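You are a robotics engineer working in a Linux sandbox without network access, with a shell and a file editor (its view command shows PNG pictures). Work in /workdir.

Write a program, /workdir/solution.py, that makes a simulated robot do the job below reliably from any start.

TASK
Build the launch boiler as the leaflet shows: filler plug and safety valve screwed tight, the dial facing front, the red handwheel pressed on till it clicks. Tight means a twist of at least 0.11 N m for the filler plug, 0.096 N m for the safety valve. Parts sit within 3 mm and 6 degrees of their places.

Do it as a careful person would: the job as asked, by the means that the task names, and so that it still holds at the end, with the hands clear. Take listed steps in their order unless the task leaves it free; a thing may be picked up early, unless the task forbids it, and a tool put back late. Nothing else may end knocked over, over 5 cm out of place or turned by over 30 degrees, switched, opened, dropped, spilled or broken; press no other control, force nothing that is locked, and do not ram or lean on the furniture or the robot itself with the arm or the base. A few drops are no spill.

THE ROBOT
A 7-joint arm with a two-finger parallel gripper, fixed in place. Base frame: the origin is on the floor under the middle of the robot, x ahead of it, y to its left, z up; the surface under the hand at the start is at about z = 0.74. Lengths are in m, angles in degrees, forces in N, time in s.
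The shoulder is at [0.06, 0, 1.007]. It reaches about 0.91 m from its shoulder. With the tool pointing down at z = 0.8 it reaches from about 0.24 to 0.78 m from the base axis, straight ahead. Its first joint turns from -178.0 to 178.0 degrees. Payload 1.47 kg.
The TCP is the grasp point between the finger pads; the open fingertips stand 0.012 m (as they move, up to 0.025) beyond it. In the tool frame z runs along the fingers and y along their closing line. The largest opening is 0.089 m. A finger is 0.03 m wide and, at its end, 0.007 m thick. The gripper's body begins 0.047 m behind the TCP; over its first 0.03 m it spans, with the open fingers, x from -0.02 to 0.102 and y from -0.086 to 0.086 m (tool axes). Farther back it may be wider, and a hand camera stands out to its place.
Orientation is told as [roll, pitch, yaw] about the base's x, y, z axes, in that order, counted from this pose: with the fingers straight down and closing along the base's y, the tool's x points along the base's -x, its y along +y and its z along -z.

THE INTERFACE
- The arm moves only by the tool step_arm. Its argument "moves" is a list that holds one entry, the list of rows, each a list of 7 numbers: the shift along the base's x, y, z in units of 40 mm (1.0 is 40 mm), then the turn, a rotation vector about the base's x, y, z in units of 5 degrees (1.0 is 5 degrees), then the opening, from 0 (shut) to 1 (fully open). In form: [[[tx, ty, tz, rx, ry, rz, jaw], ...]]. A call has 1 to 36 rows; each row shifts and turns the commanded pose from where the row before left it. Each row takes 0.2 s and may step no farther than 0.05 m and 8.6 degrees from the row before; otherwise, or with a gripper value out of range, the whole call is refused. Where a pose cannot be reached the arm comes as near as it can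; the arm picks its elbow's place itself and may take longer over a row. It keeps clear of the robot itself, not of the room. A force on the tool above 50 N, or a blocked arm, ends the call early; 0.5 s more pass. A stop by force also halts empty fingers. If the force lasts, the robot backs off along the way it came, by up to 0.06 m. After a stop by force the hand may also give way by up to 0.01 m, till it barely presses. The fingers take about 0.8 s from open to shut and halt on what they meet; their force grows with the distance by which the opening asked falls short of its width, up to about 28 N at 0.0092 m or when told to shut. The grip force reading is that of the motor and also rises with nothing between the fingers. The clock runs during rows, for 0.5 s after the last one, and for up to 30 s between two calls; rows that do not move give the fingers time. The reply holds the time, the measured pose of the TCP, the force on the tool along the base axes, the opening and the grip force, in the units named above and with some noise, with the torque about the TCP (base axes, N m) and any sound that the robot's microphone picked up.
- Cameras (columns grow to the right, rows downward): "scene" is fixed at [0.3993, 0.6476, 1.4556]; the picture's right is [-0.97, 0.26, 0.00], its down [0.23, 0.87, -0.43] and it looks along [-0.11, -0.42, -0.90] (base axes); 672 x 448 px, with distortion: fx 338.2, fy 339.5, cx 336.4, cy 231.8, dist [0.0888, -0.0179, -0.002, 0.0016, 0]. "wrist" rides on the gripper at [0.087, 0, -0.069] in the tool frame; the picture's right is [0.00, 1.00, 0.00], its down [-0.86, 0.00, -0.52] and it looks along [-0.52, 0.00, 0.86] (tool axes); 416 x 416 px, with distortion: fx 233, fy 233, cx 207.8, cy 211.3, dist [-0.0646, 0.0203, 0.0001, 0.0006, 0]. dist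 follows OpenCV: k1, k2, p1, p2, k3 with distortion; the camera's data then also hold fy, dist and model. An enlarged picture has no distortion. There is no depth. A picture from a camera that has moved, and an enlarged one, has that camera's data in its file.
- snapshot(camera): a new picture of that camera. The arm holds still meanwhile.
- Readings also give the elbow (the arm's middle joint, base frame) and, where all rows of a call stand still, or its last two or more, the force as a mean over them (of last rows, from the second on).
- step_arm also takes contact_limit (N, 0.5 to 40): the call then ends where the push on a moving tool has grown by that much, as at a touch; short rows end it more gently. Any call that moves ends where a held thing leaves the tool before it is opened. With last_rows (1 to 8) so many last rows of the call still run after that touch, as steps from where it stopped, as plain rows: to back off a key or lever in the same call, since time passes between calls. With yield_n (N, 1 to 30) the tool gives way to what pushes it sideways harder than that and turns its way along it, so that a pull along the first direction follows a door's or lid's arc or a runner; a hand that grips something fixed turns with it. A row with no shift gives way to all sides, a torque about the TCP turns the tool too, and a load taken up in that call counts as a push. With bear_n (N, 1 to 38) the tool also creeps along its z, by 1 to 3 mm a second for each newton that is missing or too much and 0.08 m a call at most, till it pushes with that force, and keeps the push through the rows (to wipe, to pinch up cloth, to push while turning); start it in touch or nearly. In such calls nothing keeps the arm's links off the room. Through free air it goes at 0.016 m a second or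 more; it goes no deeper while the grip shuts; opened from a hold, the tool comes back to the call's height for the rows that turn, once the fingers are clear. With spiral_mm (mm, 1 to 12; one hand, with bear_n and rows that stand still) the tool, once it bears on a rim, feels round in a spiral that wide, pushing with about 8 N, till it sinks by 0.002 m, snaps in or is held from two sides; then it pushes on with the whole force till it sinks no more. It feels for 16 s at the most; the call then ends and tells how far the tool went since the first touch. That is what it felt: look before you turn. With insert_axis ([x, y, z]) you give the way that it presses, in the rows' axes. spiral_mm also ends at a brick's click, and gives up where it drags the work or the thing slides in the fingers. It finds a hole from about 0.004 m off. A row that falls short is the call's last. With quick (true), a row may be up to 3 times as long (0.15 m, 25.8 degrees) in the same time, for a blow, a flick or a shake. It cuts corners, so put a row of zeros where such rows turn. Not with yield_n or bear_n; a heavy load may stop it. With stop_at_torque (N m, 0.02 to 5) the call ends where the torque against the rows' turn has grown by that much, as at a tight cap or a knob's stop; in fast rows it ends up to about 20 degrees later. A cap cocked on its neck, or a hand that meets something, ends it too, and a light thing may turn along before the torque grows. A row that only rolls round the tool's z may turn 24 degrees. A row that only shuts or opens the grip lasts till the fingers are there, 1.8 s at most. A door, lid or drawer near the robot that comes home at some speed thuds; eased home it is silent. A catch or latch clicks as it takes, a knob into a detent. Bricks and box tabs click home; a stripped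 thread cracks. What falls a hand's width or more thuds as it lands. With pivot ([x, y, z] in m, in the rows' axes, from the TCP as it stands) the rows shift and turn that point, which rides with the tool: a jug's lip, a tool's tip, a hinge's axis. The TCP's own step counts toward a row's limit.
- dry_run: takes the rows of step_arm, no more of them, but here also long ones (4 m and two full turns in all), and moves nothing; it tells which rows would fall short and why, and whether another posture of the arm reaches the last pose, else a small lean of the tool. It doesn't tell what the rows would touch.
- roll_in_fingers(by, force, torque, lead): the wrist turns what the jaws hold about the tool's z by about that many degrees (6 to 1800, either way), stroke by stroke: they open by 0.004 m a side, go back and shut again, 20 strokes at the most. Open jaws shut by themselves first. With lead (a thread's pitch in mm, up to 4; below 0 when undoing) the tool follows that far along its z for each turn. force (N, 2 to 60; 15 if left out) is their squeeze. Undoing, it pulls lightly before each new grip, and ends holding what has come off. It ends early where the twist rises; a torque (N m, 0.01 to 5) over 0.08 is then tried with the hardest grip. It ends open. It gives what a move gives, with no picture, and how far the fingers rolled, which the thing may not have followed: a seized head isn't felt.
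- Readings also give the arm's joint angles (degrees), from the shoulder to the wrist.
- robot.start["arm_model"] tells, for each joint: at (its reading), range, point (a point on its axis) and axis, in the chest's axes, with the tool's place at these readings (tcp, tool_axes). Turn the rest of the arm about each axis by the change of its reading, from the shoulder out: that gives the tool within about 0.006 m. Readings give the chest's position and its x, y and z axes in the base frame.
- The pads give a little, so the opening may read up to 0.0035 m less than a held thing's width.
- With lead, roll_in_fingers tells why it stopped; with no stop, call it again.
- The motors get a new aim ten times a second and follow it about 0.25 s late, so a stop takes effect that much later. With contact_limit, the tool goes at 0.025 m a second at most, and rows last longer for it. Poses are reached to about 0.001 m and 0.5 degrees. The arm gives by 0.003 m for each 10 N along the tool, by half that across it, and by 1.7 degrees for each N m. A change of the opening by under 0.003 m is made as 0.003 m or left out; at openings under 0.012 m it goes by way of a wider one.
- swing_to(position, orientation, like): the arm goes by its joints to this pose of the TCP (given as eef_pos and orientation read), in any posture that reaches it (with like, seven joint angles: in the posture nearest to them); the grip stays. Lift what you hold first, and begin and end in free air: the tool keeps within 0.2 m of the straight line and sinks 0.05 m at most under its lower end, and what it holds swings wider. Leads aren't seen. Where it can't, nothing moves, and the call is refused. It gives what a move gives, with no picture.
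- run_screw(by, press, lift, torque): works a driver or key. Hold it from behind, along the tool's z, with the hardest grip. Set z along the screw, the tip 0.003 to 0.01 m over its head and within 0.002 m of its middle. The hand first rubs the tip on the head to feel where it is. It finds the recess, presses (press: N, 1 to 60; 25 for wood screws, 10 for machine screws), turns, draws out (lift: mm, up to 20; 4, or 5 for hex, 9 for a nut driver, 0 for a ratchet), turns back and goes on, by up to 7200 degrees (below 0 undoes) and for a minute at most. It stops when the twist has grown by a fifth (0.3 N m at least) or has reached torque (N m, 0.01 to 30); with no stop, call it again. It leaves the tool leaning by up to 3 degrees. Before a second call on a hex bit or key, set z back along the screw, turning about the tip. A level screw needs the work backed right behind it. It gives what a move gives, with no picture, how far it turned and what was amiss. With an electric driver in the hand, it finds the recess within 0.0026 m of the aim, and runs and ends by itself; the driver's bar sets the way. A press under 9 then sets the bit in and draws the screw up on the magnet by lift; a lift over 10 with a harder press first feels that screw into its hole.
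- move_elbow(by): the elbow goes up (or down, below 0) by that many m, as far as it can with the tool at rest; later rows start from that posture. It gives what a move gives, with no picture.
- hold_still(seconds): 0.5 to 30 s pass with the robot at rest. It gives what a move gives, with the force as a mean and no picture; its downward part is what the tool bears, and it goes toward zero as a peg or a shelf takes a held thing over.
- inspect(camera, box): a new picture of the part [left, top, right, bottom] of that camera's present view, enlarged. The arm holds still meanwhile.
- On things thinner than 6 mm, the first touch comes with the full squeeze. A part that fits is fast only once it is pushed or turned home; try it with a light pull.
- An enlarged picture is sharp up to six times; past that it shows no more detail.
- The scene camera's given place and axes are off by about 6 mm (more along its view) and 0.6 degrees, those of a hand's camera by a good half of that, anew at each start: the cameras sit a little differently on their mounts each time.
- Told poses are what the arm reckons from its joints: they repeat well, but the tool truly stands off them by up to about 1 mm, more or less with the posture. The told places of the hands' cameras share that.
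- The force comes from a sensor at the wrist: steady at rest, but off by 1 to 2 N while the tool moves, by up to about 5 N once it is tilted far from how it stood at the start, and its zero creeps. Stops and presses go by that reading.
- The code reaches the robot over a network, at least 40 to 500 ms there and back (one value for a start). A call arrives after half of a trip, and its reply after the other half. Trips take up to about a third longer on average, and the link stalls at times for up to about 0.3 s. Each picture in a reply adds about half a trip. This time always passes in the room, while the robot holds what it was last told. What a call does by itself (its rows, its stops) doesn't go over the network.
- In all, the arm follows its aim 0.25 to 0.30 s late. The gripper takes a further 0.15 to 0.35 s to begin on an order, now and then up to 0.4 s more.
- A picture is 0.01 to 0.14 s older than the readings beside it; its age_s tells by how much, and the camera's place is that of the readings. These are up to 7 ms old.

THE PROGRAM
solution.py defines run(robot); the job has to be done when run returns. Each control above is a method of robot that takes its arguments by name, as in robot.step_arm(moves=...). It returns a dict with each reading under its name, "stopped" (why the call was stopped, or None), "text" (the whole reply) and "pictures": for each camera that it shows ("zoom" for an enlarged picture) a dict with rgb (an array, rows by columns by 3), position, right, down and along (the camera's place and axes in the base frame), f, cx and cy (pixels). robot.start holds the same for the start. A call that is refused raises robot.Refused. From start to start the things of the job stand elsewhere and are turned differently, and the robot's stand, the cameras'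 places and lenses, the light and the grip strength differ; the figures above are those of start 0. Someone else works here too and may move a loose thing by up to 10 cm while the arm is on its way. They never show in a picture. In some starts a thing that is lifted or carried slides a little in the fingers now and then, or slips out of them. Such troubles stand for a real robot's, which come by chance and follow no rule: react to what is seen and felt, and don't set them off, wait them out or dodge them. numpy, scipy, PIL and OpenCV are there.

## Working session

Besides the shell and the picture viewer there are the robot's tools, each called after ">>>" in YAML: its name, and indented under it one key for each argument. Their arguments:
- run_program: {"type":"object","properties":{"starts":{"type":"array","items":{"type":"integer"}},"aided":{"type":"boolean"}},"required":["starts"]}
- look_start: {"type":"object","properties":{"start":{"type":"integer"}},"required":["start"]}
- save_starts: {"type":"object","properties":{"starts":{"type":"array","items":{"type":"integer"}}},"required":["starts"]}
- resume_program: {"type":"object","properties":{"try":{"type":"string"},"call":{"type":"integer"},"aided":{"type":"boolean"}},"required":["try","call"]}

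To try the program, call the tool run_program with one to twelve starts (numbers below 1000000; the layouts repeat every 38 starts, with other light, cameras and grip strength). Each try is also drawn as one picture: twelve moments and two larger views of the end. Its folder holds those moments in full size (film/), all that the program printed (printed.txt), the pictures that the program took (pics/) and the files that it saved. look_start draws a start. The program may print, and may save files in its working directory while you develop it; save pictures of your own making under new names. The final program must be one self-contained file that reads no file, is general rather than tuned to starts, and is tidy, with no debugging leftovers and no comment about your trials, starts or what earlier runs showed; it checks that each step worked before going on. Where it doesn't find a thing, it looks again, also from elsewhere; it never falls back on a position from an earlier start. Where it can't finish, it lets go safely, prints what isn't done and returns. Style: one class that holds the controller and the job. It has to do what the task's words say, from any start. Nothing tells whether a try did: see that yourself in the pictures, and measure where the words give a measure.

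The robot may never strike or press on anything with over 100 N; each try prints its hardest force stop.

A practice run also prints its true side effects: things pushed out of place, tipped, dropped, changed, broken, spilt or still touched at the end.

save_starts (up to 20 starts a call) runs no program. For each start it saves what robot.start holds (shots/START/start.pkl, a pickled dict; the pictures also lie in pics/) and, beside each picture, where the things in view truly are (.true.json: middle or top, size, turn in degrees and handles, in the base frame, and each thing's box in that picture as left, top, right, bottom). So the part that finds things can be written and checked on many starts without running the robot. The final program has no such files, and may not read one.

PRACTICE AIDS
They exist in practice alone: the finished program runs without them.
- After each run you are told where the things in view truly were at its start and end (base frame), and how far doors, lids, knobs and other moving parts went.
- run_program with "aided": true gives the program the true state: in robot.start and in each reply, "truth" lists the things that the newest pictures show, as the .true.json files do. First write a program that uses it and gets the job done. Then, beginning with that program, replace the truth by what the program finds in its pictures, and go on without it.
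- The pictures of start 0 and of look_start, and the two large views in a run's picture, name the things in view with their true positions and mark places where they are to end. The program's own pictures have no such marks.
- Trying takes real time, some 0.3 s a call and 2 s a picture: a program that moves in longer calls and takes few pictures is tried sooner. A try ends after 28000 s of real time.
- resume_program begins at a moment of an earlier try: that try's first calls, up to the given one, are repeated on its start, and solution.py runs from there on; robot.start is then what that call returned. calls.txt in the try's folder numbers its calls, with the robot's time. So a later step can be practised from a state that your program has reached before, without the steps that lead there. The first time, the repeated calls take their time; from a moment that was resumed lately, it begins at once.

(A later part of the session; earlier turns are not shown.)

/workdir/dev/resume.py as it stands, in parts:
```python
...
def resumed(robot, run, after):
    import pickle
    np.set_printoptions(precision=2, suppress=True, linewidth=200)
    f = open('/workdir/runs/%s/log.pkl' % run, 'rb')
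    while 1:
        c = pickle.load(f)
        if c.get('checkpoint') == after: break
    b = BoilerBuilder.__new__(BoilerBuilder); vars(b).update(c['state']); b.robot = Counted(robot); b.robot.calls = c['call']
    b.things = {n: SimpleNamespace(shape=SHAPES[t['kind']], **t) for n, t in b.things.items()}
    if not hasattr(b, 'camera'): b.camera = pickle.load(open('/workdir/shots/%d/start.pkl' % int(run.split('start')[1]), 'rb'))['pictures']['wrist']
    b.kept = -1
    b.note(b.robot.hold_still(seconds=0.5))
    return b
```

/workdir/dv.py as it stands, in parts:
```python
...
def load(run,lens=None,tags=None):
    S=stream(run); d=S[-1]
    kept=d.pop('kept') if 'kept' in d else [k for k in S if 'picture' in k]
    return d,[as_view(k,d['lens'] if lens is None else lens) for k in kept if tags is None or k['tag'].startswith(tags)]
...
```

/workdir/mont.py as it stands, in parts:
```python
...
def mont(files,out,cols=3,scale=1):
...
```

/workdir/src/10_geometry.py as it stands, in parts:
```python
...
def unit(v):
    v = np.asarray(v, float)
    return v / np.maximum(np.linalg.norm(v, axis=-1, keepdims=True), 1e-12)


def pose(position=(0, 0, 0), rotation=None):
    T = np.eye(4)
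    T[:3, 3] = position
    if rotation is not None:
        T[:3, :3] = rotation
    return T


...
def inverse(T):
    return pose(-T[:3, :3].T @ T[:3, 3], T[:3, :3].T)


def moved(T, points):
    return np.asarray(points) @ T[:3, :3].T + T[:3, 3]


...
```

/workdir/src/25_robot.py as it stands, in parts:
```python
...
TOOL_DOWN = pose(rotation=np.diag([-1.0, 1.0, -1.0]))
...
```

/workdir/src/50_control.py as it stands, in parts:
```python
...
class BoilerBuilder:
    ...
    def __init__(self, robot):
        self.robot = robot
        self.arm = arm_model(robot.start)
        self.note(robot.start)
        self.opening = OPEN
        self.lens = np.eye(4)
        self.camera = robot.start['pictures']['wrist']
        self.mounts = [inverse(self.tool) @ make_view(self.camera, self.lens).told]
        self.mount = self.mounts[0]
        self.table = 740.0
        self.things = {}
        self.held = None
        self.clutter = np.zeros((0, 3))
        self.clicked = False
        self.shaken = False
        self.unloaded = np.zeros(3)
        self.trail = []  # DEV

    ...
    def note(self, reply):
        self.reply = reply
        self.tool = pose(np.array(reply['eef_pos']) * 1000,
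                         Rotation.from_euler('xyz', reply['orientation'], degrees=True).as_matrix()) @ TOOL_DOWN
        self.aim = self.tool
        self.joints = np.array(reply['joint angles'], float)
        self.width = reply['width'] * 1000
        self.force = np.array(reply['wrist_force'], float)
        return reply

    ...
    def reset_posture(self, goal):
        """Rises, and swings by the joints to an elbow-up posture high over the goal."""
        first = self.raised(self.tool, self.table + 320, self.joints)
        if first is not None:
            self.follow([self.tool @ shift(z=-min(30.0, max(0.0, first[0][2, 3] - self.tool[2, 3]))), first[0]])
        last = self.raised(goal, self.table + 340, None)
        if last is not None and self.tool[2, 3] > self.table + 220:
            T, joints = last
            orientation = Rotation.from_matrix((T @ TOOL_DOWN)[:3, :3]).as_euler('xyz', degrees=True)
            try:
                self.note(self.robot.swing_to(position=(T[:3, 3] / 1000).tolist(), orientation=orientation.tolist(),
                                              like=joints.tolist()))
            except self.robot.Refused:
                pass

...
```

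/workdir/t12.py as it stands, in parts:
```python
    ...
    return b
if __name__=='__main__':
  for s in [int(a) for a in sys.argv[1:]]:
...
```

View /workdir/v/a.png

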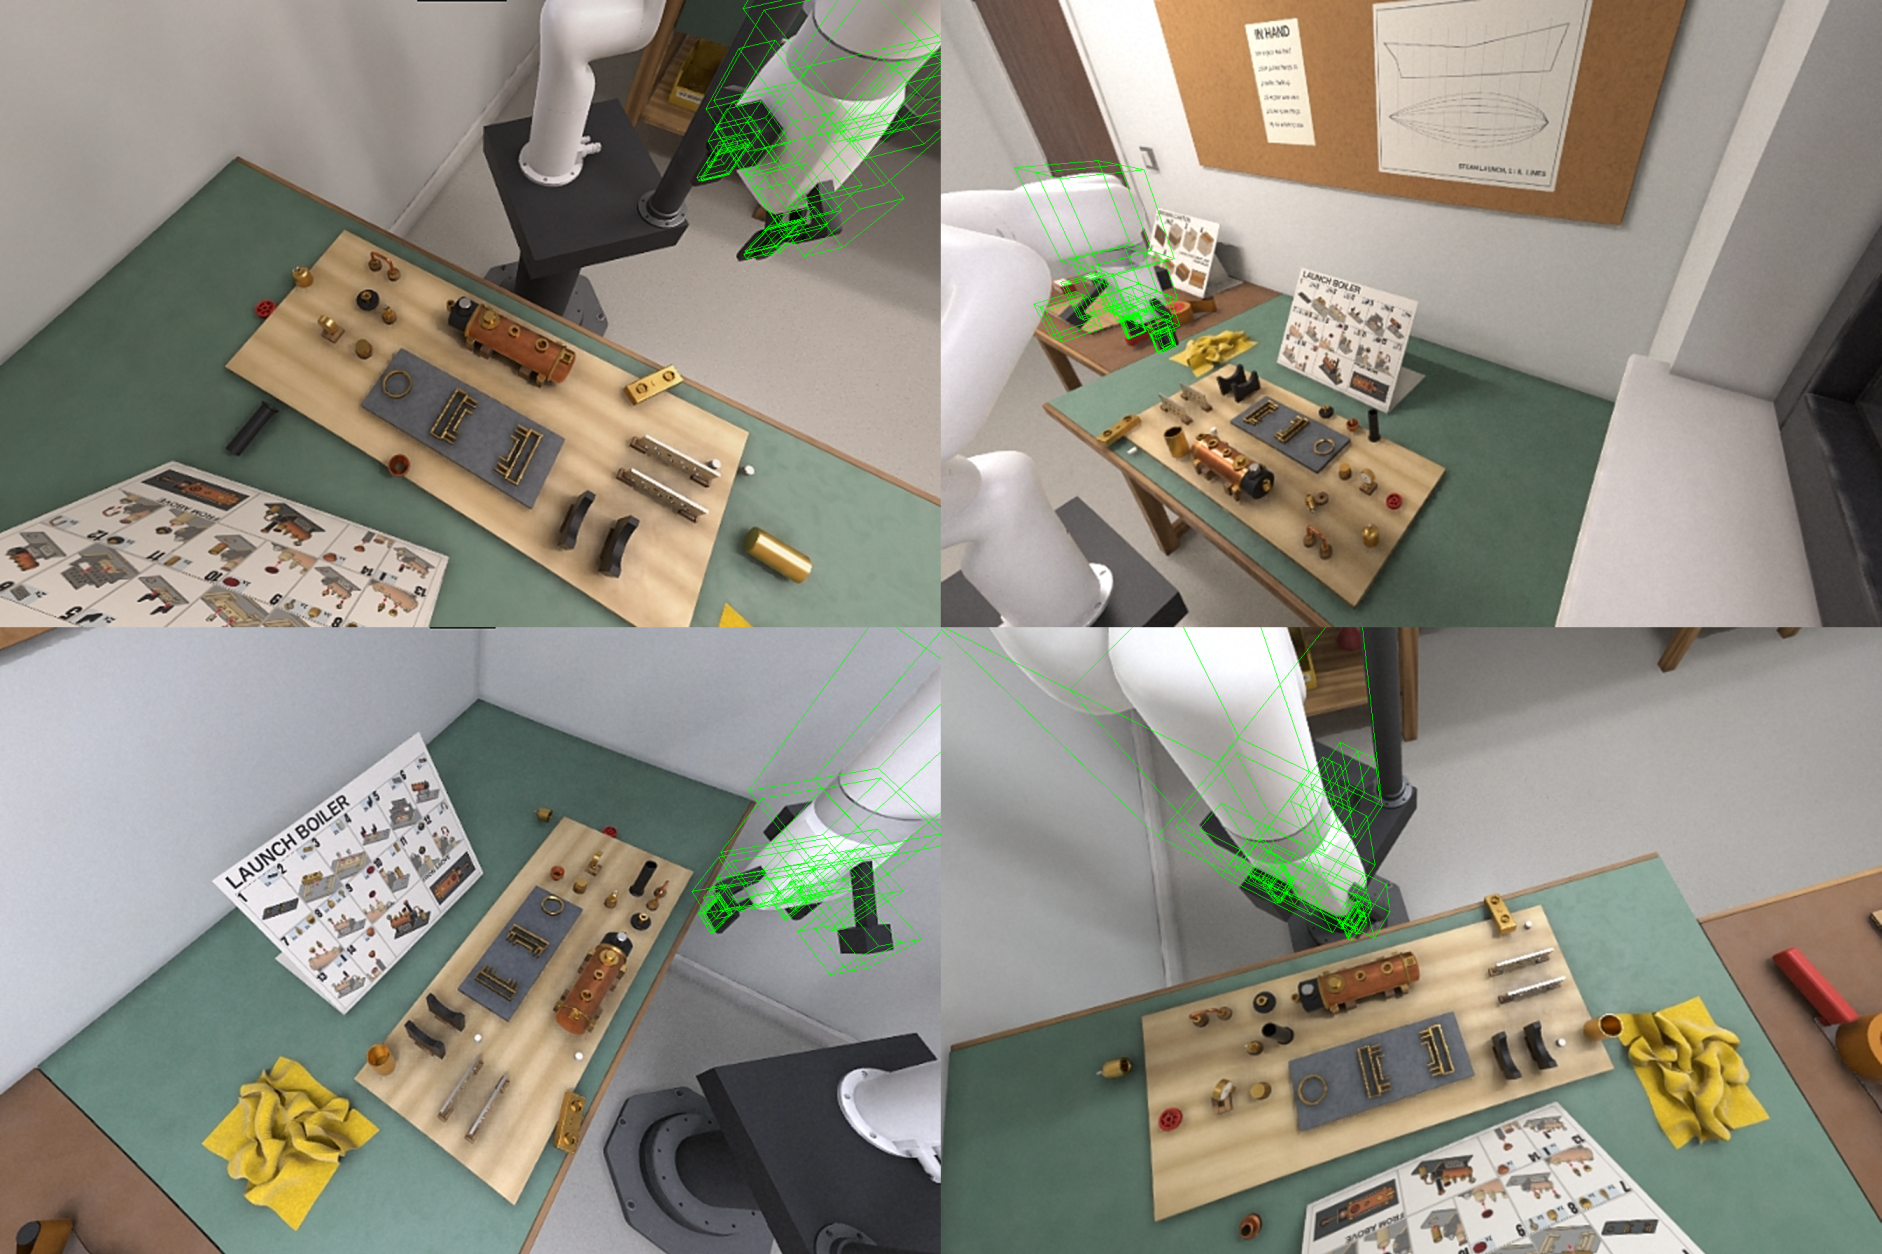

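```bash
cd /workdir && cat > t23.py <<'E'
from off import *
def cam(s):
    st=pickle.load(open('shots/%d/start.pkl'%s,'rb')); p=st['pictures']['scene']
    tool=pose(np.array(st['eef_pos'])*1000,Rotation.from_euler('xyz',st['orientation'],degrees=True).as_matrix())@TOOL_DOWN
    K=np.array([[p['f'],0,p['cx']],[0,p['fy'],p['cy']],[0,0,1]]); R=np.array([p[k] for k in('right','down','along')]); c=np.array(p['position'])*1000
    pr=lambda P: cv2.projectPoints((np.atleast_2d(moved(tool,P))-c)@R.T,np.zeros(3),np.zeros(3),K,np.array(p['dist']))[0][:,0]
    return p['rgb'][...,::-1],pr,moved(inverse(tool),c)
if __name__=='__main__':
  ims=[]
  for s in range(40):
    im,pr,e=cam(s); d=unit(e-(0,0,-100)); u=pr((-50,0,-110))[0]
    if abs(d[1])>0.55 and 0<u[0]<672 and 0<u[1]<448:
        xs=np.arange(-130,130,.6); zs=np.arange(-230,40,.6)
        P=np.stack([*np.meshgrid(xs,zs)],-1); P=np.insert(P,1,0,axis=2); U=pr(P.reshape(-1,3)).reshape(len(zs),len(xs),2).astype(np.float32)
        o=cv2.remap(np.ascontiguousarray(im),U[...,0],U[...,1],cv2.INTER_CUBIC)
        for x in range(-120,130,20):
            for z in range(-220,40,20): cv2.circle(o,(int((x+130)/.6),int((z+230)/.6)),2 if x and z%100 else 4,(0,255,0),-1)
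        cv2.putText(o,'%d %s'%(s,d.round(2)),(2,14),0,.5,(255,0,255),1); ims.append((abs(d[1]),o))
  ims.sort(key=lambda t:-t[0]); print(len(ims)); mont([i[1] for i in ims[:8]],'v/a.png',4)
E
python t23.py
```

```text
27
```

View /workdir/v/a.png

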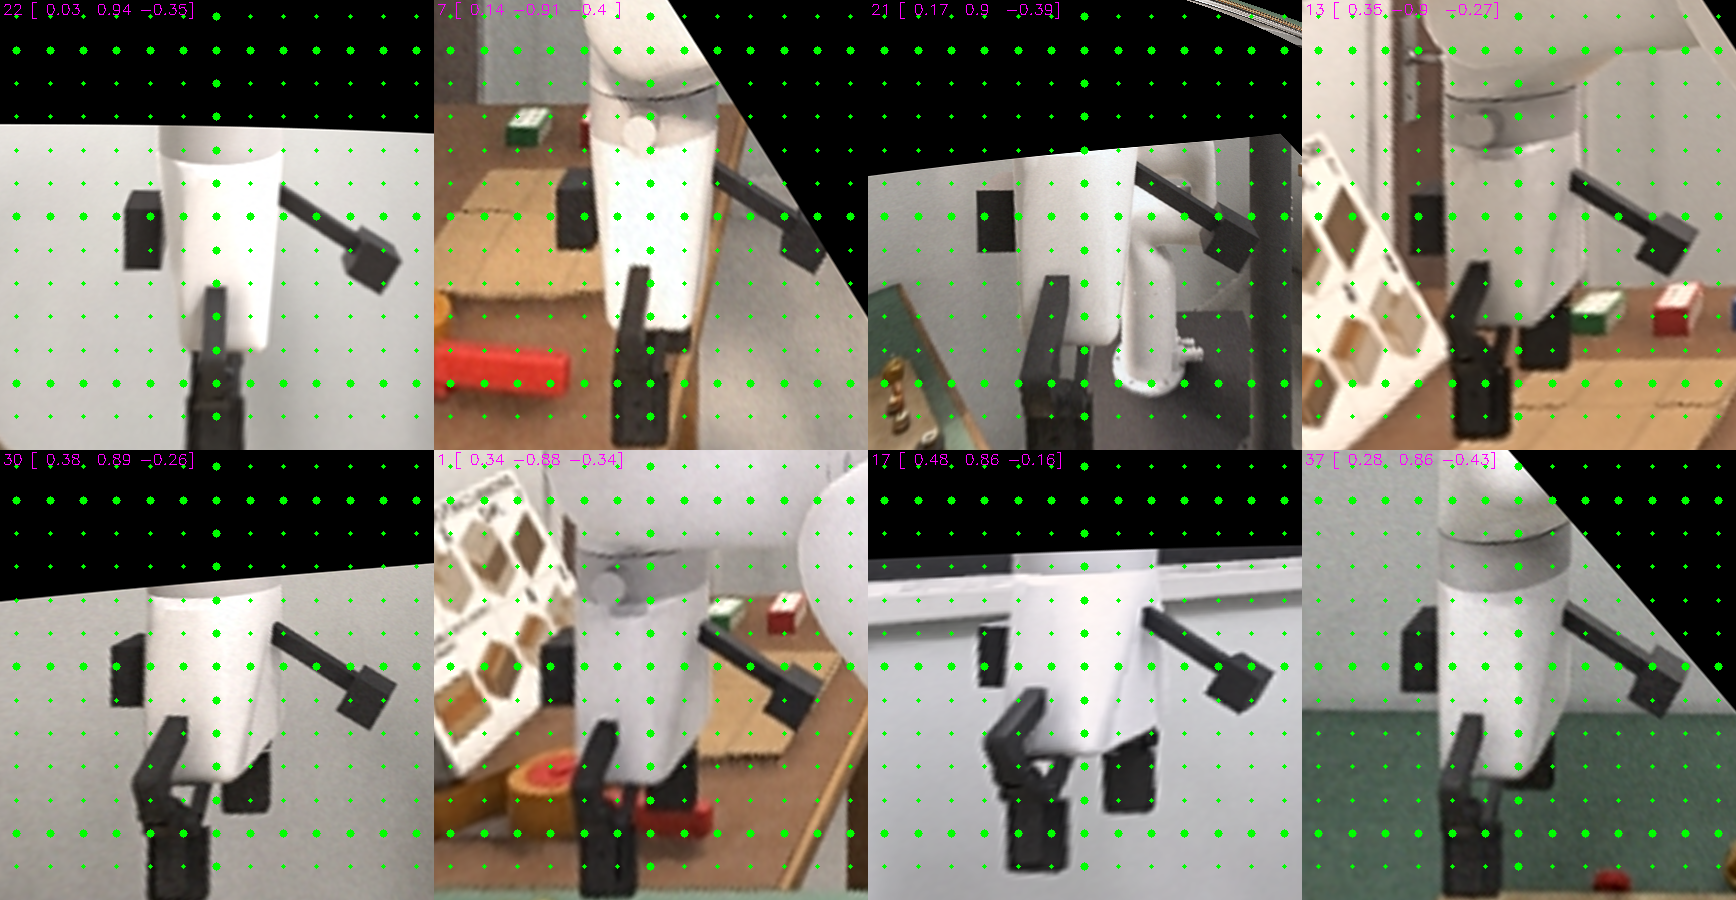

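```bash
cd /workdir && cut -c1-200 runs/019_start80/log.txt | grep -v '] lower' | sed -n '/== done dial/,$p' | grep -v 'sits \(burner\|wick\|saddle\|shield\|barrel\|plug\|valve\)' | head -90
```

```text
[1185 2489s p203] == done dial cpu 209
[1191 2509s p206] located wheel (364.0 -23.0 11.9 | 179.6 55.1 122.8) s0.80 i0.87 o0.00 moved 1.3
[1191 2509s p206] plan wheel final cost 1.9 pitch 0 w32 open 45/45 tip [ 0.   0.  -0.5] lean 0 0
[1195 2527s p207] hover (364.1 -23.1 11.7 | 179.6 60.7 122.8) s0.83 last 0.87
[1200 2535s p207] grip w32.0 of 31.6 28.0 [-0.7  0.9 -0.5] [ 0.3 -0.1]
[1205 2549s p208] in hand s0.84 (-0.0 -0.0 -0.3 | 0.1 -0.0 0.0)
[1206 2549s p209] assembly [1.2 0.1 0.2] yaw -0.03 bedplate [-0. -0. -0.] s0.68 n131 barrel [-1.3  0.1  0. ] s0.59 n422 dome [0.1 0.  0. ] s0.65 n204
[1220 2569s p209] seated (-0.9 -1.0 1.1 | 0.1 0.1 -0.3) [0.1 0.7 3.1]
[1228 2587s p210] assembly [-1.3 -0.4 -0.4] yaw 0.09 bedplate [0. 0. 0.] s0.37 n360 barrel [ 1.1 -0.1 -0. ] s0.41 n495 dome [-0. -0. -0.] s0.48 n62
[1229 2587s p211] sits wheel (0.3 0.0 1.0 | 0.1 0.0 -1.2) s0.76 n234
[1233 2601s p212] assembly [1.  1.1 0.2] yaw -0.05 bedplate [-0. -0. -0.] s0.63 n271 barrel [-0.3  0.1  0. ] s0.49 n463 dome [0. 0. 0.] s0.34 n70
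[1240 2613s p212] stopped: stopped in row 8: the force on the tool changed by as much as was asked; the commanded pose now lies on the row's line, as far along as the tool got [-1.3  1.1  0.8]
[1240 2613s p212] touch [-0.9  0.4 -0.1] [-0.1 -0.2  0.9]
[1241 2615s p212] press 14 [-0.1  1.  -0.4] [-3.1 -2.2 14.8] False
[1242 2617s p212] heard  snap
[1242 2617s p212] press 21 [ 0.   1.  -1.6] [-5.2 -5.  20.6] True
[1244 2620s p212] == done wheel cpu 214
[1246 2627s p212] travel: None 14.9 [ 65.  54.  -3.  44.   2.  82. 132.] [ 64.  56.  -0.  37.  -0.  86. 133.]
[1254 2647s p215] located separator (-283.1 60.6 -0.1 | 0.2 -111.6 -147.2) s0.85 i0.82 o0.03 moved 5.1
[1254 2647s p215] plan separator final cost 0.9 pitch 0 w36 open 49/49 tip [ 0.  0. 31.] lean 0 0
[1257 2654s p216] hover (-282.7 60.6 0.3 | 0.3 -70.1 -146.5) s0.87 last 0.99
[1263 2664s p216] grip w36.0 of 36.0 27.9 [-1.4  1.1  0.4] [-0.4  0.2]
[1268 2678s p217] in hand s0.68 (0.1 -0.1 5.5 | 0.1 0.1 -0.0)
[1269 2678s p218] assembly [-1.2  0.5 -0.8] yaw 0.00 bedplate [-0. -0. -0.] s0.65 n242 barrel [ 0.1  0.  -0. ] s0.43 n38
[1271 2681s p219] in hand s0.87 (0.2 0.0 -0.8 | 0.1 0.0 -0.0)
[1272 2681s p220] assembly [-0.3  0.1 -0.1] yaw -0.01 bedplate [-0. -0. -0.] s0.67 n244 barrel [-0.5  0.   0. ] s0.57 n52
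[1284 2698s p220] seated (0.9 0.0 0.4 | -0.2 -0.2 -0.2) [0.5 0.4 4. ]
[1291 2708s p221] assembly [ 0.7 -0.4 -0. ] yaw -0.03 bedplate [ 0. -0. -0.] s0.49 n310 barrel [0.1 0.  0. ] s0.61 n243
[1292 2708s p222] sits separator (0.1 0.1 0.6 | -0.0 0.2 -2.3) s0.84 n262
[1292 2708s p222] == done separator cpu 218
[1298 2726s p225] located separator top (286.2 95.2 0.1 | 0.3 -28.5 39.1) s0.80 i0.92 o0.05 moved 0.6
[1298 2726s p225] plan separator top final cost 2.0 pitch 15 w16 open 29/29 tip [-13.2   0.   17.7] lean 15 15
[1301 2740s p226] hover (285.9 95.0 0.4 | 0.5 -10.3 39.1) s0.85 last 0.89
[1307 2749s p226] grip w16.0 of 16.0 28.1 [-0.6  1.3 -0.2] [0.1 0.1]
[1311 2756s p227] in hand s0.91 (-0.4 -0.2 -0.7 | 0.1 0.0 -0.0)
[1312 2756s p228] assembly [ 0.2 -0.1  1. ] yaw -0.03 bedplate [ 0.  0. -0.] s0.62 n284 barrel [ 0.7 -0.   0. ] s0.60 n310 separator [0. 0. 0.] s0.77 n239
[1324 2773s p228] seated (0.1 -0.6 0.6 | 0.0 -0.2 -0.0) [-0.5  0.1  4. ]
[1331 2787s p229] assembly [-0.2 -0.  -0.5] yaw -0.00 bedplate [ 0. -0. -0.] s0.46 n323 barrel [-0. -0. -0.] s0.53 n411 separator [ 0. -0.  0.] s0.70 n92
[1332 2787s p230] sits separator top (0.0 0.0 0.4 | 0.1 -0.5 4.6) s0.91 n260
[1332 2787s p230] == done separator top cpu 226
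[1338 2805s p233] located bend (297.3 -165.9 0.8 | 2.4 -5.3 0.2) s0.77 i0.75 o0.03 moved 1.9
[1338 2805s p233] plan bend final cost 0.9 pitch 0 w6 open 19/19 tip [-15.   0.  19.] lean 2 0
[1341 2810s p234] hover (297.1 -165.8 0.3 | 3.2 -0.8 -0.0) s0.75 last 0.63
[1345 2817s p234] grip w6.1 of 6.0 27.7 [-0.6  1.3  0.1] [0.  0.1]
[1349 2828s p235] in hand s0.78 (-0.1 -0.5 2.8 | 0.2 -0.0 -0.1)
[1350 2828s p236] assembly [-0.   0.4 -0.6] yaw 0.01 bedplate [-0. -0. -0.] s0.63 n260 barrel [ 0.4 -0.  -0. ] s0.52 n68 separator top [-0.1 -0.   0. ] s0.71 n461
[1365 2849s p236] seated (0.8 -0.0 -0.1 | -0.1 -0.1 -0.3) [-1.7 -0.1  3.7]
[1372 2859s p237] assembly [ 0.2 -0.9  0.1] yaw -0.02 bedplate [ 0. -0.  0.] s0.50 n319 barrel [-0.8 -0.  -0. ] s0.54 n434
[1373 2859s p238] sits bend (-0.1 -0.1 -0.3 | 0.5 0.4 -0.6) s0.69 n188
[1373 2859s p238] == done bend cpu 228
[1378 2870s p241] located funnel (58.2 103.8 0.8 | 0.3 -139.1 36.7) s0.87 i0.90 o0.13 moved 1.1
[1378 2870s p241] plan funnel final cost 1.0 pitch 8 w22 open 35/35 tip [-1.8  0.  49. ] lean 7 7
[1381 2879s p242] hover (58.2 103.9 1.0 | 0.2 -133.2 36.7) s0.86 last 0.85
[1387 2889s p242] grip w22.7 of 22.4 28.1 [-1.4  1.5  2.8] [-0.2  0.3]
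[1391 2896s p243] in hand s0.68 (0.0 -0.2 2.8 | 0.2 -0.0 0.0)
[1392 2896s p244] assembly [0.4 0.3 0.6] yaw -0.02 bedplate [-0.  0. -0.] s0.68 n247 barrel [ 0.8 -0.   0. ] s0.63 n395
[1394 2899s p245] in hand s0.70 (0.2 0.0 -0.1 | 0.1 0.1 0.0)
[1395 2899s p246] assembly [0.1 0.2 0.3] yaw -0.00 bedplate [ 0.  0. -0.] s0.68 n247 barrel [-0.1 -0.   0. ] s0.65 n394
[1413 2927s p246] seated (-0.4 -0.9 -1.5 | 0.1 0.2 -0.3) [-0.9 -0.8  4. ]
[1421 2945s p247] assembly [-0.1 -0.6 -0.6] yaw 0.01 bedplate [0. 0. 0.] s0.43 n308 barrel [-1.2 -0.1 -0. ] s0.39 n387
[1422 2945s p248] sits funnel (0.5 0.3 1.0 | -0.4 -0.2 -4.2) s0.79 n271
[1422 2945s p248] == done funnel cpu 233
[1427 2958s p251] located funnel top (147.1 121.7 -4.5 | 64.0 89.9 15.4) s0.92 i0.70 o0.00 moved 0.5
[1427 2958s p251] plan funnel top final cost 6.4 pitch 82 w30 open 43/43 tip [-6.7  0.  25.8] lean 23 82
[1430 2967s p252] hover (147.6 121.3 -4.0 | 63.9 89.9 15.4) s0.90 last 0.93
[1437 2978s p252] grip w30.1 of 30.0 28.3 [-0.8  1.1  0.4] [-0.2  0.1]
[1441 2988s p253] in hand s0.83 (-0.1 -0.1 2.5 | 0.0 0.0 -0.0)
[1442 2988s p254] assembly [ 1.4 -0.4 -0.4] yaw -0.01 bedplate [-0. -0.  0.] s0.45 n26 barrel [-0.5  0.   0. ] s0.41 n449 funnel [ 0.1  0.  -0. ] s0.64 n276
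[1456 3008s p254] seated (0.1 0.4 -0.5 | 0.2 0.0 -0.1) [-0.5  0.   3.7]
[1460 3014s p254] travel: no clear way 150.7 [ -26.   74.   65.   64.   19.   87. -104.] 0
[1465 3023s p255] assembly [-0.7  0.3 -1.1] yaw 0.01 bedplate [-0.  0.  0.] s0.47 n323 barrel [-0.1 -0.1 -0. ] s0.37 n400 funnel [-0. -0. -0.] s0.67 n167
[1466 3023s p256] sits funnel top (0.2 0.0 2.1 | -0.6 0.1 5.1) s0.94 n164
[1466 3023s p256] == done funnel top cpu 238
[1469 3026s p257] assembly [-0.4  0.2  0.9] yaw 0.04 bedplate [-0. -0. -0.] s0.50 n308 barrel [0.9 0.  0. ] s0.54 n404
[1480 3026s p268] sits dome (0.1 -0.1 1.9 | 0.2 0.1 5.4) s0.80 n71
[1481 3026s p269] sits dial (0.0 0.1 0.5 | -0.3 0.5 0.5) s0.83 n207
[1482 3026s p270] sits wheel (-0.1 -0.0 2.9 | -0.0 0.1 0.0) s0.82 n230
[1483 3026s p271] sits separator (0.2 0.1 -0.7 | 0.0 0.2 -0.1) s0.77 n92
[1484 3026s p272] sits separator top (-0.1 -0.1 0.7 | 0.6 -0.2 0.5) s0.90 n222
[1485 3026s p273] sits bend (-0.1 -0.1 -0.2 | 0.4 -0.2 -0.0) s0.58 n188
[1486 3026s p274] sits funnel (-0.2 -0.1 0.6 | 0.3 -0.0 -3.1) s0.89 n176
[1487 3026s p275] sits funnel top (-0.3 -0.1 1.3 | -0.1 -0.6 -1.3) s0.91 n87
[1491 3047s p276] assembly [0.3 0.  0.6] yaw -0.04 bedplate [-0.  0.  0.] s0.47 n264 barrel [ 0.1 -0.1 -0. ] s0.62 n328
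[1496 3047s p281] sits wheel (0.3 -0.1 2.8 | -0.4 -3.5 -0.1) s0.79 n229
[1499 3052s p282] assembly [-0.5  0.1  0.1] yaw -0.00 bedplate [-0. -0. -0.] s0.50 n304 barrel [0.6 0.1 0. ] s0.58 n388
[1504 3052s p287] sits wheel (-0.5 0.4 2.4 | 1.4 -0.2 -0.5) s0.84 n229
the wheel seems to be out of its place
[1512 3085s p290] located wheel (48.2 -0.5 150.5 | 179.4 66.9 -15.0) s0.75 i0.90 o0.01 moved 2.7
[1516 3099s p291] assembly [-0.9 -0.4 -0.5] yaw 0.03 bedplate [-0. -0.  0.] s0.38 n303 barrel [-0.3  0.  -0. ] s0.44 n421 dome [ 0. -0. -0.] s0.50 n62
[1517 3099s p292] sits wheel (-0.1 -0.1 -1.0 | 0.0 0.1 -4.8) s0.77 n234
```

```bash
cd /workdir && cut -c1-200 runs/019_start77/log.txt | grep -v '] lower' | sed -n '/== done dial/,$p' | grep -v 'sits \(burner\|wick\|saddle\|shield\|barrel\|plug\|valve\)' | head -70;  cut -c1-200 runs/019_start77/log.txt | grep -B4 -A8 'no longer'; cut -c1-200 runs/019_start95/log.txt | grep -A4 'done plug'; cut -c1-1200 runs/019_start80/log.txt | grep -B14 'saddle 2 did not'
```

```text
[764 1507s p139] == done dial cpu 104
[770 1527s p142] located wheel (363.2 -22.6 12.4 | 179.9 82.6 91.0) s0.89 i0.92 o0.03 moved 1.7
[770 1527s p142] plan wheel final cost 1.8 pitch 0 w32 open 45/45 tip [ 0.   0.  -0.5] lean 0 0
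[773 1536s p143] hover (363.8 -22.4 11.8 | 179.5 -45.5 91.0) s0.88 last 0.87
[779 1545s p143] grip w31.6 of 31.6 25.9 [ 0.2 -0.4  0.3] [-0.2  0.1]
[783 1554s p144] in hand s0.83 (0.2 0.2 0.1 | 0.2 -0.0 -0.0)
[784 1554s p145] assembly [-0.   0.5  0.1] yaw -0.04 bedplate [0. 0. 0.] s0.44 n357 barrel [ 0.1  0.1 -0. ] s0.58 n638 dome [-0.1 -0.1  0. ] s0.64 n176
[797 1572s p145] seated (-0.4 0.7 0.9 | 0.2 -0.3 -0.2) [-0.4 -1.4  3.9]
[804 1585s p146] assembly [-0.6 -0.3  0.5] yaw 0.04 bedplate [0. 0. 0.] s0.45 n366 barrel [ 0.  -0.1 -0. ] s0.55 n515 dome [-0.  0.  0.] s0.58 n66
[805 1585s p147] sits wheel (-0.0 0.0 1.0 | -0.3 0.2 0.3) s0.80 n234
[809 1598s p148] assembly [ 1.2  0.6 -0. ] yaw -0.02 bedplate [-0.  0. -0.] s0.66 n225 barrel [-0.6 -0.1  0. ] s0.61 n413 dome [ 0. -0.  0.] s0.26 n70
[816 1609s p148] stopped: stopped in row 8: the force on the tool changed by as much as was asked; the commanded pose now lies on the row's line, as far along as the tool got [ 0.  -0.6  0.7]
[816 1609s p148] touch [ 1.1  0.8 -1.1] [0.1 0.3 0.2]
[817 1611s p148] press 14 [ 1.8  0.8 -1.2] [-4.   1.4 12.7] False
[818 1613s p148] heard  snap
[818 1613s p148] press 21 [ 2.2  0.4 -2.4] [-7.4  1.7 20.2] True
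[820 1615s p148] == done wheel cpu 108
[822 1624s p148] travel: None 11.8 [-43. -46.  72. 134.  27.  78. 115.] [ 40. -11.  -1. 134. -11.  74. 151.]
[830 1645s p151] located separator (-120.9 -166.0 -0.3 | 0.1 175.3 86.9) s0.88 i0.89 o0.04 moved 1.1
[830 1645s p151] plan separator final cost 0.9 pitch 0 w36 open 49/49 tip [ 0.  0. 31.] lean 0 0
[834 1658s p152] hover (-121.2 -166.2 0.1 | 0.4 -145.7 86.9) s0.90 last 0.97
[839 1666s p152] grip w35.7 of 36.0 25.2 [0.2 0.  0.6] [-0.2 -0.2]
[843 1676s p153] in hand s0.93 (0.3 0.1 0.3 | 0.1 0.0 -0.0)
[844 1676s p154] assembly [ 0.4  1.  -0.3] yaw -0.00 bedplate [-0.  0. -0.] s0.76 n232 barrel [0. 0. 0.] s0.00 n0
[857 1694s p154] seated (-0.9 -0.6 -0.1 | 0.1 0.1 0.1) [-0.8  1.   5. ]
[864 1704s p155] assembly [-0.5 -1.6  0. ] yaw -0.01 bedplate [ 0. -0.  0.] s0.64 n318 barrel [ 0.2 -0.  -0. ] s0.68 n243
[865 1704s p156] sits separator (0.1 0.1 0.1 | 0.1 0.2 3.0) s0.87 n263
[865 1704s p156] == done separator cpu 112
[871 1718s p159] located separator top (74.7 92.9 -0.1 | 0.1 82.4 93.9) s0.85 i0.93 o0.04 moved 1.0
[871 1718s p159] plan separator top final cost 1.4 pitch 0 w16 open 29/29 tip [ 0.   0.  14.5] lean 0 0
[874 1729s p160] hover (74.8 92.7 0.2 | 0.2 119.8 93.9) s0.86 last 0.88
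[882 1740s p160] grip w15.9 of 16.0 25.7 [-0.3  0.   0.4] [ 0.3 -0.6]
[886 1751s p161] in hand s0.95 (-0.3 -0.0 -0.7 | -0.1 -0.0 -0.0)
[887 1751s p162] assembly [ 0.6  0.2 -0.4] yaw -0.00 bedplate [ 0.  0. -0.] s0.77 n221 barrel [-0.7  0.1  0. ] s0.72 n102 separator [0.1 0.1 0. ] s0.84 n386
[900 1768s p162] seated (-0.1 -0.7 1.3 | 0.1 0.1 -0.1) [-0.3  0.3  3.5]
[907 1777s p163] assembly [-0.5  0.4 -0.1] yaw -0.01 bedplate [0. 0. 0.] s0.59 n321 barrel [ 1. -0. -0.] s0.62 n422 separator [0. 0. 0.] s0.70 n91
[908 1777s p164] sits separator top (0.3 0.2 0.3 | 0.1 0.1 3.0) s0.90 n265
[908 1777s p164] == done separator top cpu 118
[914 1795s p167] located bend (296.7 -165.8 -0.2 | 0.8 -8.4 0.0) s0.75 i0.77 o0.04 moved 2.5
[914 1795s p167] plan bend final cost 0.9 pitch 0 w6 open 19/19 tip [-15.  -0.  19.] lean 1 0
[918 1807s p168] hover (296.5 -165.5 0.2 | 0.8 -18.7 0.1) s0.80 last 0.90
[924 1816s p168] grip w6.1 of 6.0 25.7 [ 0.3 -0.5  0.1] [-0.1 -0.2]
[927 1824s p168] stopped: stopped in row 22: the held thing left the tool; the commanded pose is now the measured one [ 0.  -0.6  0.3]
the bend slipped out of the fingers
[930 1829s p169] assembly [-0.2 -0.2  0.1] yaw 0.03 bedplate [-0.  0.  0.] s0.68 n292 barrel [ 0.4 -0.1 -0. ] s0.65 n496
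[941 1829s p180] sits dome (0.0 -0.0 -0.8 | 0.2 0.1 -4.0) s0.75 n71
[942 1829s p181] sits dial (-0.0 -0.0 0.0 | -0.2 0.1 0.7) s0.89 n245
[943 1829s p182] sits wheel (0.0 -0.2 2.4 | -0.3 0.3 0.0) s0.82 n215
[944 1829s p183] sits separator (-0.0 -0.1 0.8 | 0.2 0.0 -7.4) s0.94 n89
[945 1829s p184] sits separator top (0.3 -0.0 -0.4 | 0.1 0.1 2.3) s0.87 n282
[949 1847s p185] assembly [-0.2  0.6  0.3] yaw -0.03 bedplate [-0. -0.  0.] s0.55 n292 barrel [-0.1 -0.   0. ] s0.67 n401
[954 1847s p190] sits wheel (-0.2 -0.0 1.8 | 0.2 -0.4 -5.1) s0.84 n104
[958 1864s p191] assembly [-0.3 -0.7 -0.2] yaw -0.01 bedplate [ 0. -0.  0.] s0.61 n337 barrel [ 0.1 -0.  -0. ] s0.61 n492
[979 1896s p198] found bend (321.6 -30.1 6.5 | 91.3 173.1 -96.9) s0.53 i0.62 o0.03
[985 1917s p201] located bend (321.5 -31.0 9.6 | 96.4 172.7 -95.5) s0.72 i0.77 o0.01 moved 1.1
there is no grip for the bend
[992 1947s p204] located bend (319.9 -31.0 10.8 | 95.5 173.2 -95.2) s0.64 i0.74 o0.01 moved 2.3
there is no grip for the bend
[999 1977s p207] located bend (320.1 -30.9 10.6 | 95.4 173.2 -95.3) s0.66 i0.74 o0.01 moved 0.3
there is no grip for the bend
[1006 2006s p210] located bend (320.1 -31.1 10.6 | 95.4 173.1 -95.3) s0.66 i0.75 o0.01 moved 0.2
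there is no grip for the bend
[1013 2036s p213] located bend (320.1 -31.0 10.7 | 95.5 173.2 -95.3) s0.69 i0.75 o0.01 moved 0.1
there is no grip for the bend
[1020 2066s p216] located bend (320.1 -31.2 10.9 | 95.3 173.3 -95.2) s0.65 i0.75 o0.01 moved 0.3
there is no grip for the bend
[1027 2096s p219] located bend (319.9 -31.1 10.7 | 95.3 173.1 -95.3) s0.65 i0.74 o0.01 moved 0.3
there is no grip for the bend
[1034 2125s p222] located bend (320.0 -31.0 10.7 | 95.2 173.4 -95.1) s0.68 i0.75 o0.01 moved 0.1
there is no grip for the bend
[115 174s p33] == done burner cpu 32
[121 192s p36] located wick 1 (-222.1 -209.2 -9.6 | 85.3 -89.1 -68.4) s0.55 i0.39 o0.00 moved 3.4
[121 192s p36] plan wick 1 via cost 9.0 pitch 30 w12 open 25/25 tip [8.2 0.  2.2] lean 55 16
[124 210s p37] hover (-222.1 -209.1 -9.8 | 85.1 -89.4 -69.1) s0.43 last 0.25
the wick 1 is no longer there
[140 234s p40] found wick (-286.3 -220.9 -5.1 | 88.2 -142.3 128.8) s0.68 i0.78 o0.03
[146 254s p43] located wick 1 (-286.0 -221.7 -5.0 | 89.4 -142.5 126.9) s0.91 i0.74 o0.00 moved 0.9
[146 254s p43] plan wick 1 via cost 7.7 pitch 30 w12 open 25/25 tip [8.2 0.  2.2] lean 59 16
[150 274s p44] hover (-286.5 -221.7 -5.6 | 90.2 -142.4 127.8) s0.89 last 0.90
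[156 283s p44] grip w11.9 of 12.0 25.7 [0.  0.  0.1] [-0.3 -0.1]
[161 298s p45] in hand s0.94 (-0.0 0.5 -0.2 | -0.0 -0.0 0.0)
[175 316s p45] lower -0.0,0.4,15.8:0.0,0.0,0.0 0.2,0.2,13.6:0.1,-0.3,0.2 -0.5,0.2,11.4:0.4,-0.3,-0.1 0.3,0.3,10.4:0.4,-0.4,0.2 0.2,-0.6,9.3:0.4,-0.6,0.1 -0.7,0.2,8.0:-0.1,-0.5,-0.2 1.0,0.0,6.4:-0.2,-0
[185 342s p48] located wick 1 (299.5 -88.2 16.8 | 179.5 -161.8 -90.0) s0.89 i0.58 o0.00 moved 2.0
[495 1078s p98] == done plug cpu 72
[501 1097s p101] located valve (227.3 -118.3 8.6 | 89.7 20.1 110.1) s0.78 i0.90 o0.05 moved 0.8
there is no grip for the valve
[508 1135s p104] located valve (227.2 -118.0 9.1 | 91.6 20.1 110.1) s0.77 i0.91 o0.05 moved 0.3
there is no grip for the valve
[290 508s p64] in hand s0.61 (0.1 -0.1 0.2 | -0.1 0.0 0.1)
[291 508s p65] assembly [-0.5 -0.6  0.1] yaw -0.00 bedplate [ 0. -0.  0.] s0.53 n443
[313 538s p65] lower 0.5,0.2,22.4:0.0,0.0,0.0 -0.5,0.3,19.1:-0.2,-0.4,0.7 -0.2,-0.3,16.2:-1.2,1.3,0.7 -0.2,0.0,14.7:-0.3,1.0,2.0 -0.1,0.0,14.5:0.2,0.8,4.8 -0.1,0.0,14.4:0.9,1.5,5.1 -0.0,0.3,13.4:1.4,0.3,4.1 0.0,0.2,13.4:1.3,-0.3,3.8 0.8,0.9,13.3:-0.5,-0.1,5.6 0.6,0.8,13.3:0.2,1.9,3.6 0.7,0.9,13.3:-1.2,-0.3,6.3 0.8,0.9,13.6:1.9,0.8,4.3 0.2,0.7,13.7:-0.9,-1.6,6.7 0.4,0.8,13.4:-0.6,-1.3,3.6 0.5,0.9,13.4:-0.4,-0.7,3.3 0.8,0.8,13.2:-1.2,1.2,5.6 0.7,0.7,13.0:-0.2,0.8,5.9 0.1,0.4,13.3:1.0,0.0,4.0 0.3,0.3,13.2:0.7,-1.6,5.5
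[313 538s p65] STUCK (-0.0 0.5 13.2 | 0.0 -0.2 -0.1) [ 0.7 -1.6  5.5]
[317 544s p66] in hand s0.58 (-0.0 -0.0 -0.1 | 0.1 -0.0 0.0)
[318 544s p67] assembly [-0.1  0.1 -0.3] yaw -0.01 bedplate [-0. -0. -0.] s0.55 n441
[339 572s p67] lower 0.1,0.1,21.8:0.0,0.0,0.0 0.2,0.3,18.7:-0.2,0.4,0.2 -0.5,-0.8,16.1:0.0,0.4,0.3 0.3,0.3,13.6:0.3,0.9,2.1 0.3,0.3,13.6:-0.6,-0.2,5.5 0.3,0.3,13.6:-0.4,-0.3,5.6 0.2,0.3,13.6:1.9,1.7,5.1 0.4,0.4,13.6:-1.2,-1.1,6.4 0.4,0.3,13.6:-0.3,-0.1,3.5 0.5,-0.1,13.5:0.8,0.8,4.0 0.4,-0.1,14.0:-1.1,-0.2,6.4 0.2,0.0,13.6:0.3,0.6,3.6 0.1,-0.1,13.7:-0.5,-0.3,5.7 0.2,0.0,13.6:-0.5,-0.3,5.8 0.3,-0.0,13.8:0.4,-0.7,3.7 -0.1,0.1,13.9:-0.2,-0.6,5.6 -0.1,0.2,13.6:0.7,1.0,5.0 -0.1,0.2,13.6:1.0,1.5,5.2 -0.1,0.2,13.6:0.0,0.4,5.9
[355 608s p67] lower -0.3,-0.6,12.9:0.8,3.5,7.7 -0.9,-1.4,13.3:-0.8,0.9,7.2 -0.9,-1.5,13.3:-0.1,1.8,5.3 -0.9,-1.4,13.3:-0.7,1.0,5.9 -1.2,-1.3,13.3:0.3,0.3,3.4 -1.0,-1.5,13.3:-0.4,0.2,5.5 -1.5,-1.8,12.7:1.2,1.0,3.8 -1.5,-1.8,12.7:0.2,0.3,5.4 -1.5,-1.8,12.7:0.2,0.1,5.8 -0.9,-0.8,13.6:-0.2,-0.2,5.7 -1.2,-0.9,13.4:0.0,0.1,3.6 -0.7,-0.8,13.2:-0.4,-0.4,5.6 -0.7,-0.7,13.2:-0.5,-0.3,5.6 -0.7,-0.7,13.2:-0.2,-0.2,5.5 -1.3,-1.0,13.2:0.2,0.2,3.1 -1.1,-1.0,13.3:-0.7,-0.3,5.4
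[355 608s p67] STUCK (-0.1 -1.5 13.3 | -0.1 0.3 0.3) [-0.7 -0.3  5.4]
[359 614s p68] in hand s0.57 (0.0 -0.1 0.0 | -0.0 -0.0 0.0)
[360 614s p69] assembly [-0.   0.   0.1] yaw -0.00 bedplate [-0.  0.  0.] s0.54 n471
[387 651s p69] lower 0.7,0.0,21.4:0.0,0.0,0.0 -0.4,-0.3,18.1:0.4,-0.6,-1.3 -0.3,-0.1,16.5:0.3,-1.2,-1.4 -0.5,-0.4,14.7:-0.9,-0.3,-0.5 -0.5,-0.5,13.1:-0.1,-0.7,0.0 -0.2,-0.3,12.7:0.2,-1.3,4.3 -0.2,-0.3,12.7:0.2,-1.0,4.1 -0.2,-0.3,12.7:-0.4,-0.6,4.8 -0.1,-0.5,12.7:-1.4,-1.0,5.1 -0.1,-0.3,12.7:-0.5,-0.7,4.9 -0.2,-0.5,12.7:0.9,0.3,4.5 0.0,-0.6,12.4:1.2,1.1,4.6 0.0,-0.6,12.4:-0.7,-0.8,5.4 0.0,-0.6,12.4:-0.5,-0.9,5.5 -0.0,-0.6,12.8:-0.2,-0.3,5.5 -0.1,-0.8,12.3:-0.2,-0.3,5.4 -0.1,-0.9,12.3:-0.4,-0.3,5.3 -0.1,-0.9,12.3:-0.2,-0.5,5.2 -0.1,-0.7,12.6:1.1,1.6,3.5 -0.3,-0.8,12.7:-0.5,-1.0,5.3 -0.0,-0.8,12.4:0.5,0.7,4.7 -0.0,-0.9,12.5:-0.5,-0.3,4.9 -0.0,-0.9,12.5:-0.5,-0.3,4.8
[399 682s p69] lower -1.0,-1.8,12.3:-0.3,2.6,7.5 -0.9,-2.1,12.3:-1.3,1.4,7.0 -0.9,-2.1,12.3:-0.3,2.1,5.2 -1.1,-2.3,12.4:-0.8,1.0,5.8 -1.3,-2.1,12.4:-0.1,1.7,4.1 -1.2,-2.3,12.3:-1.1,1.2,5.6 -1.3,-2.7,12.5:0.6,1.7,4.3 -1.4,-2.5,12.7:-1.5,-1.9,6.3 -1.6,-2.5,12.7:-0.2,0.1,4.3 -1.5,-2.5,12.5:-0.5,-1.0,5.9 -1.8,-2.5,12.6:0.5,0.6,4.1 -1.8,-2.7,12.4:0.3,0.9,4.4
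[399 682s p69] STUCK (0.7 -3.2 12.4 | 0.3 -0.1 -0.0) [0.3 0.9 4.4]
the saddle 2 did not go in
```

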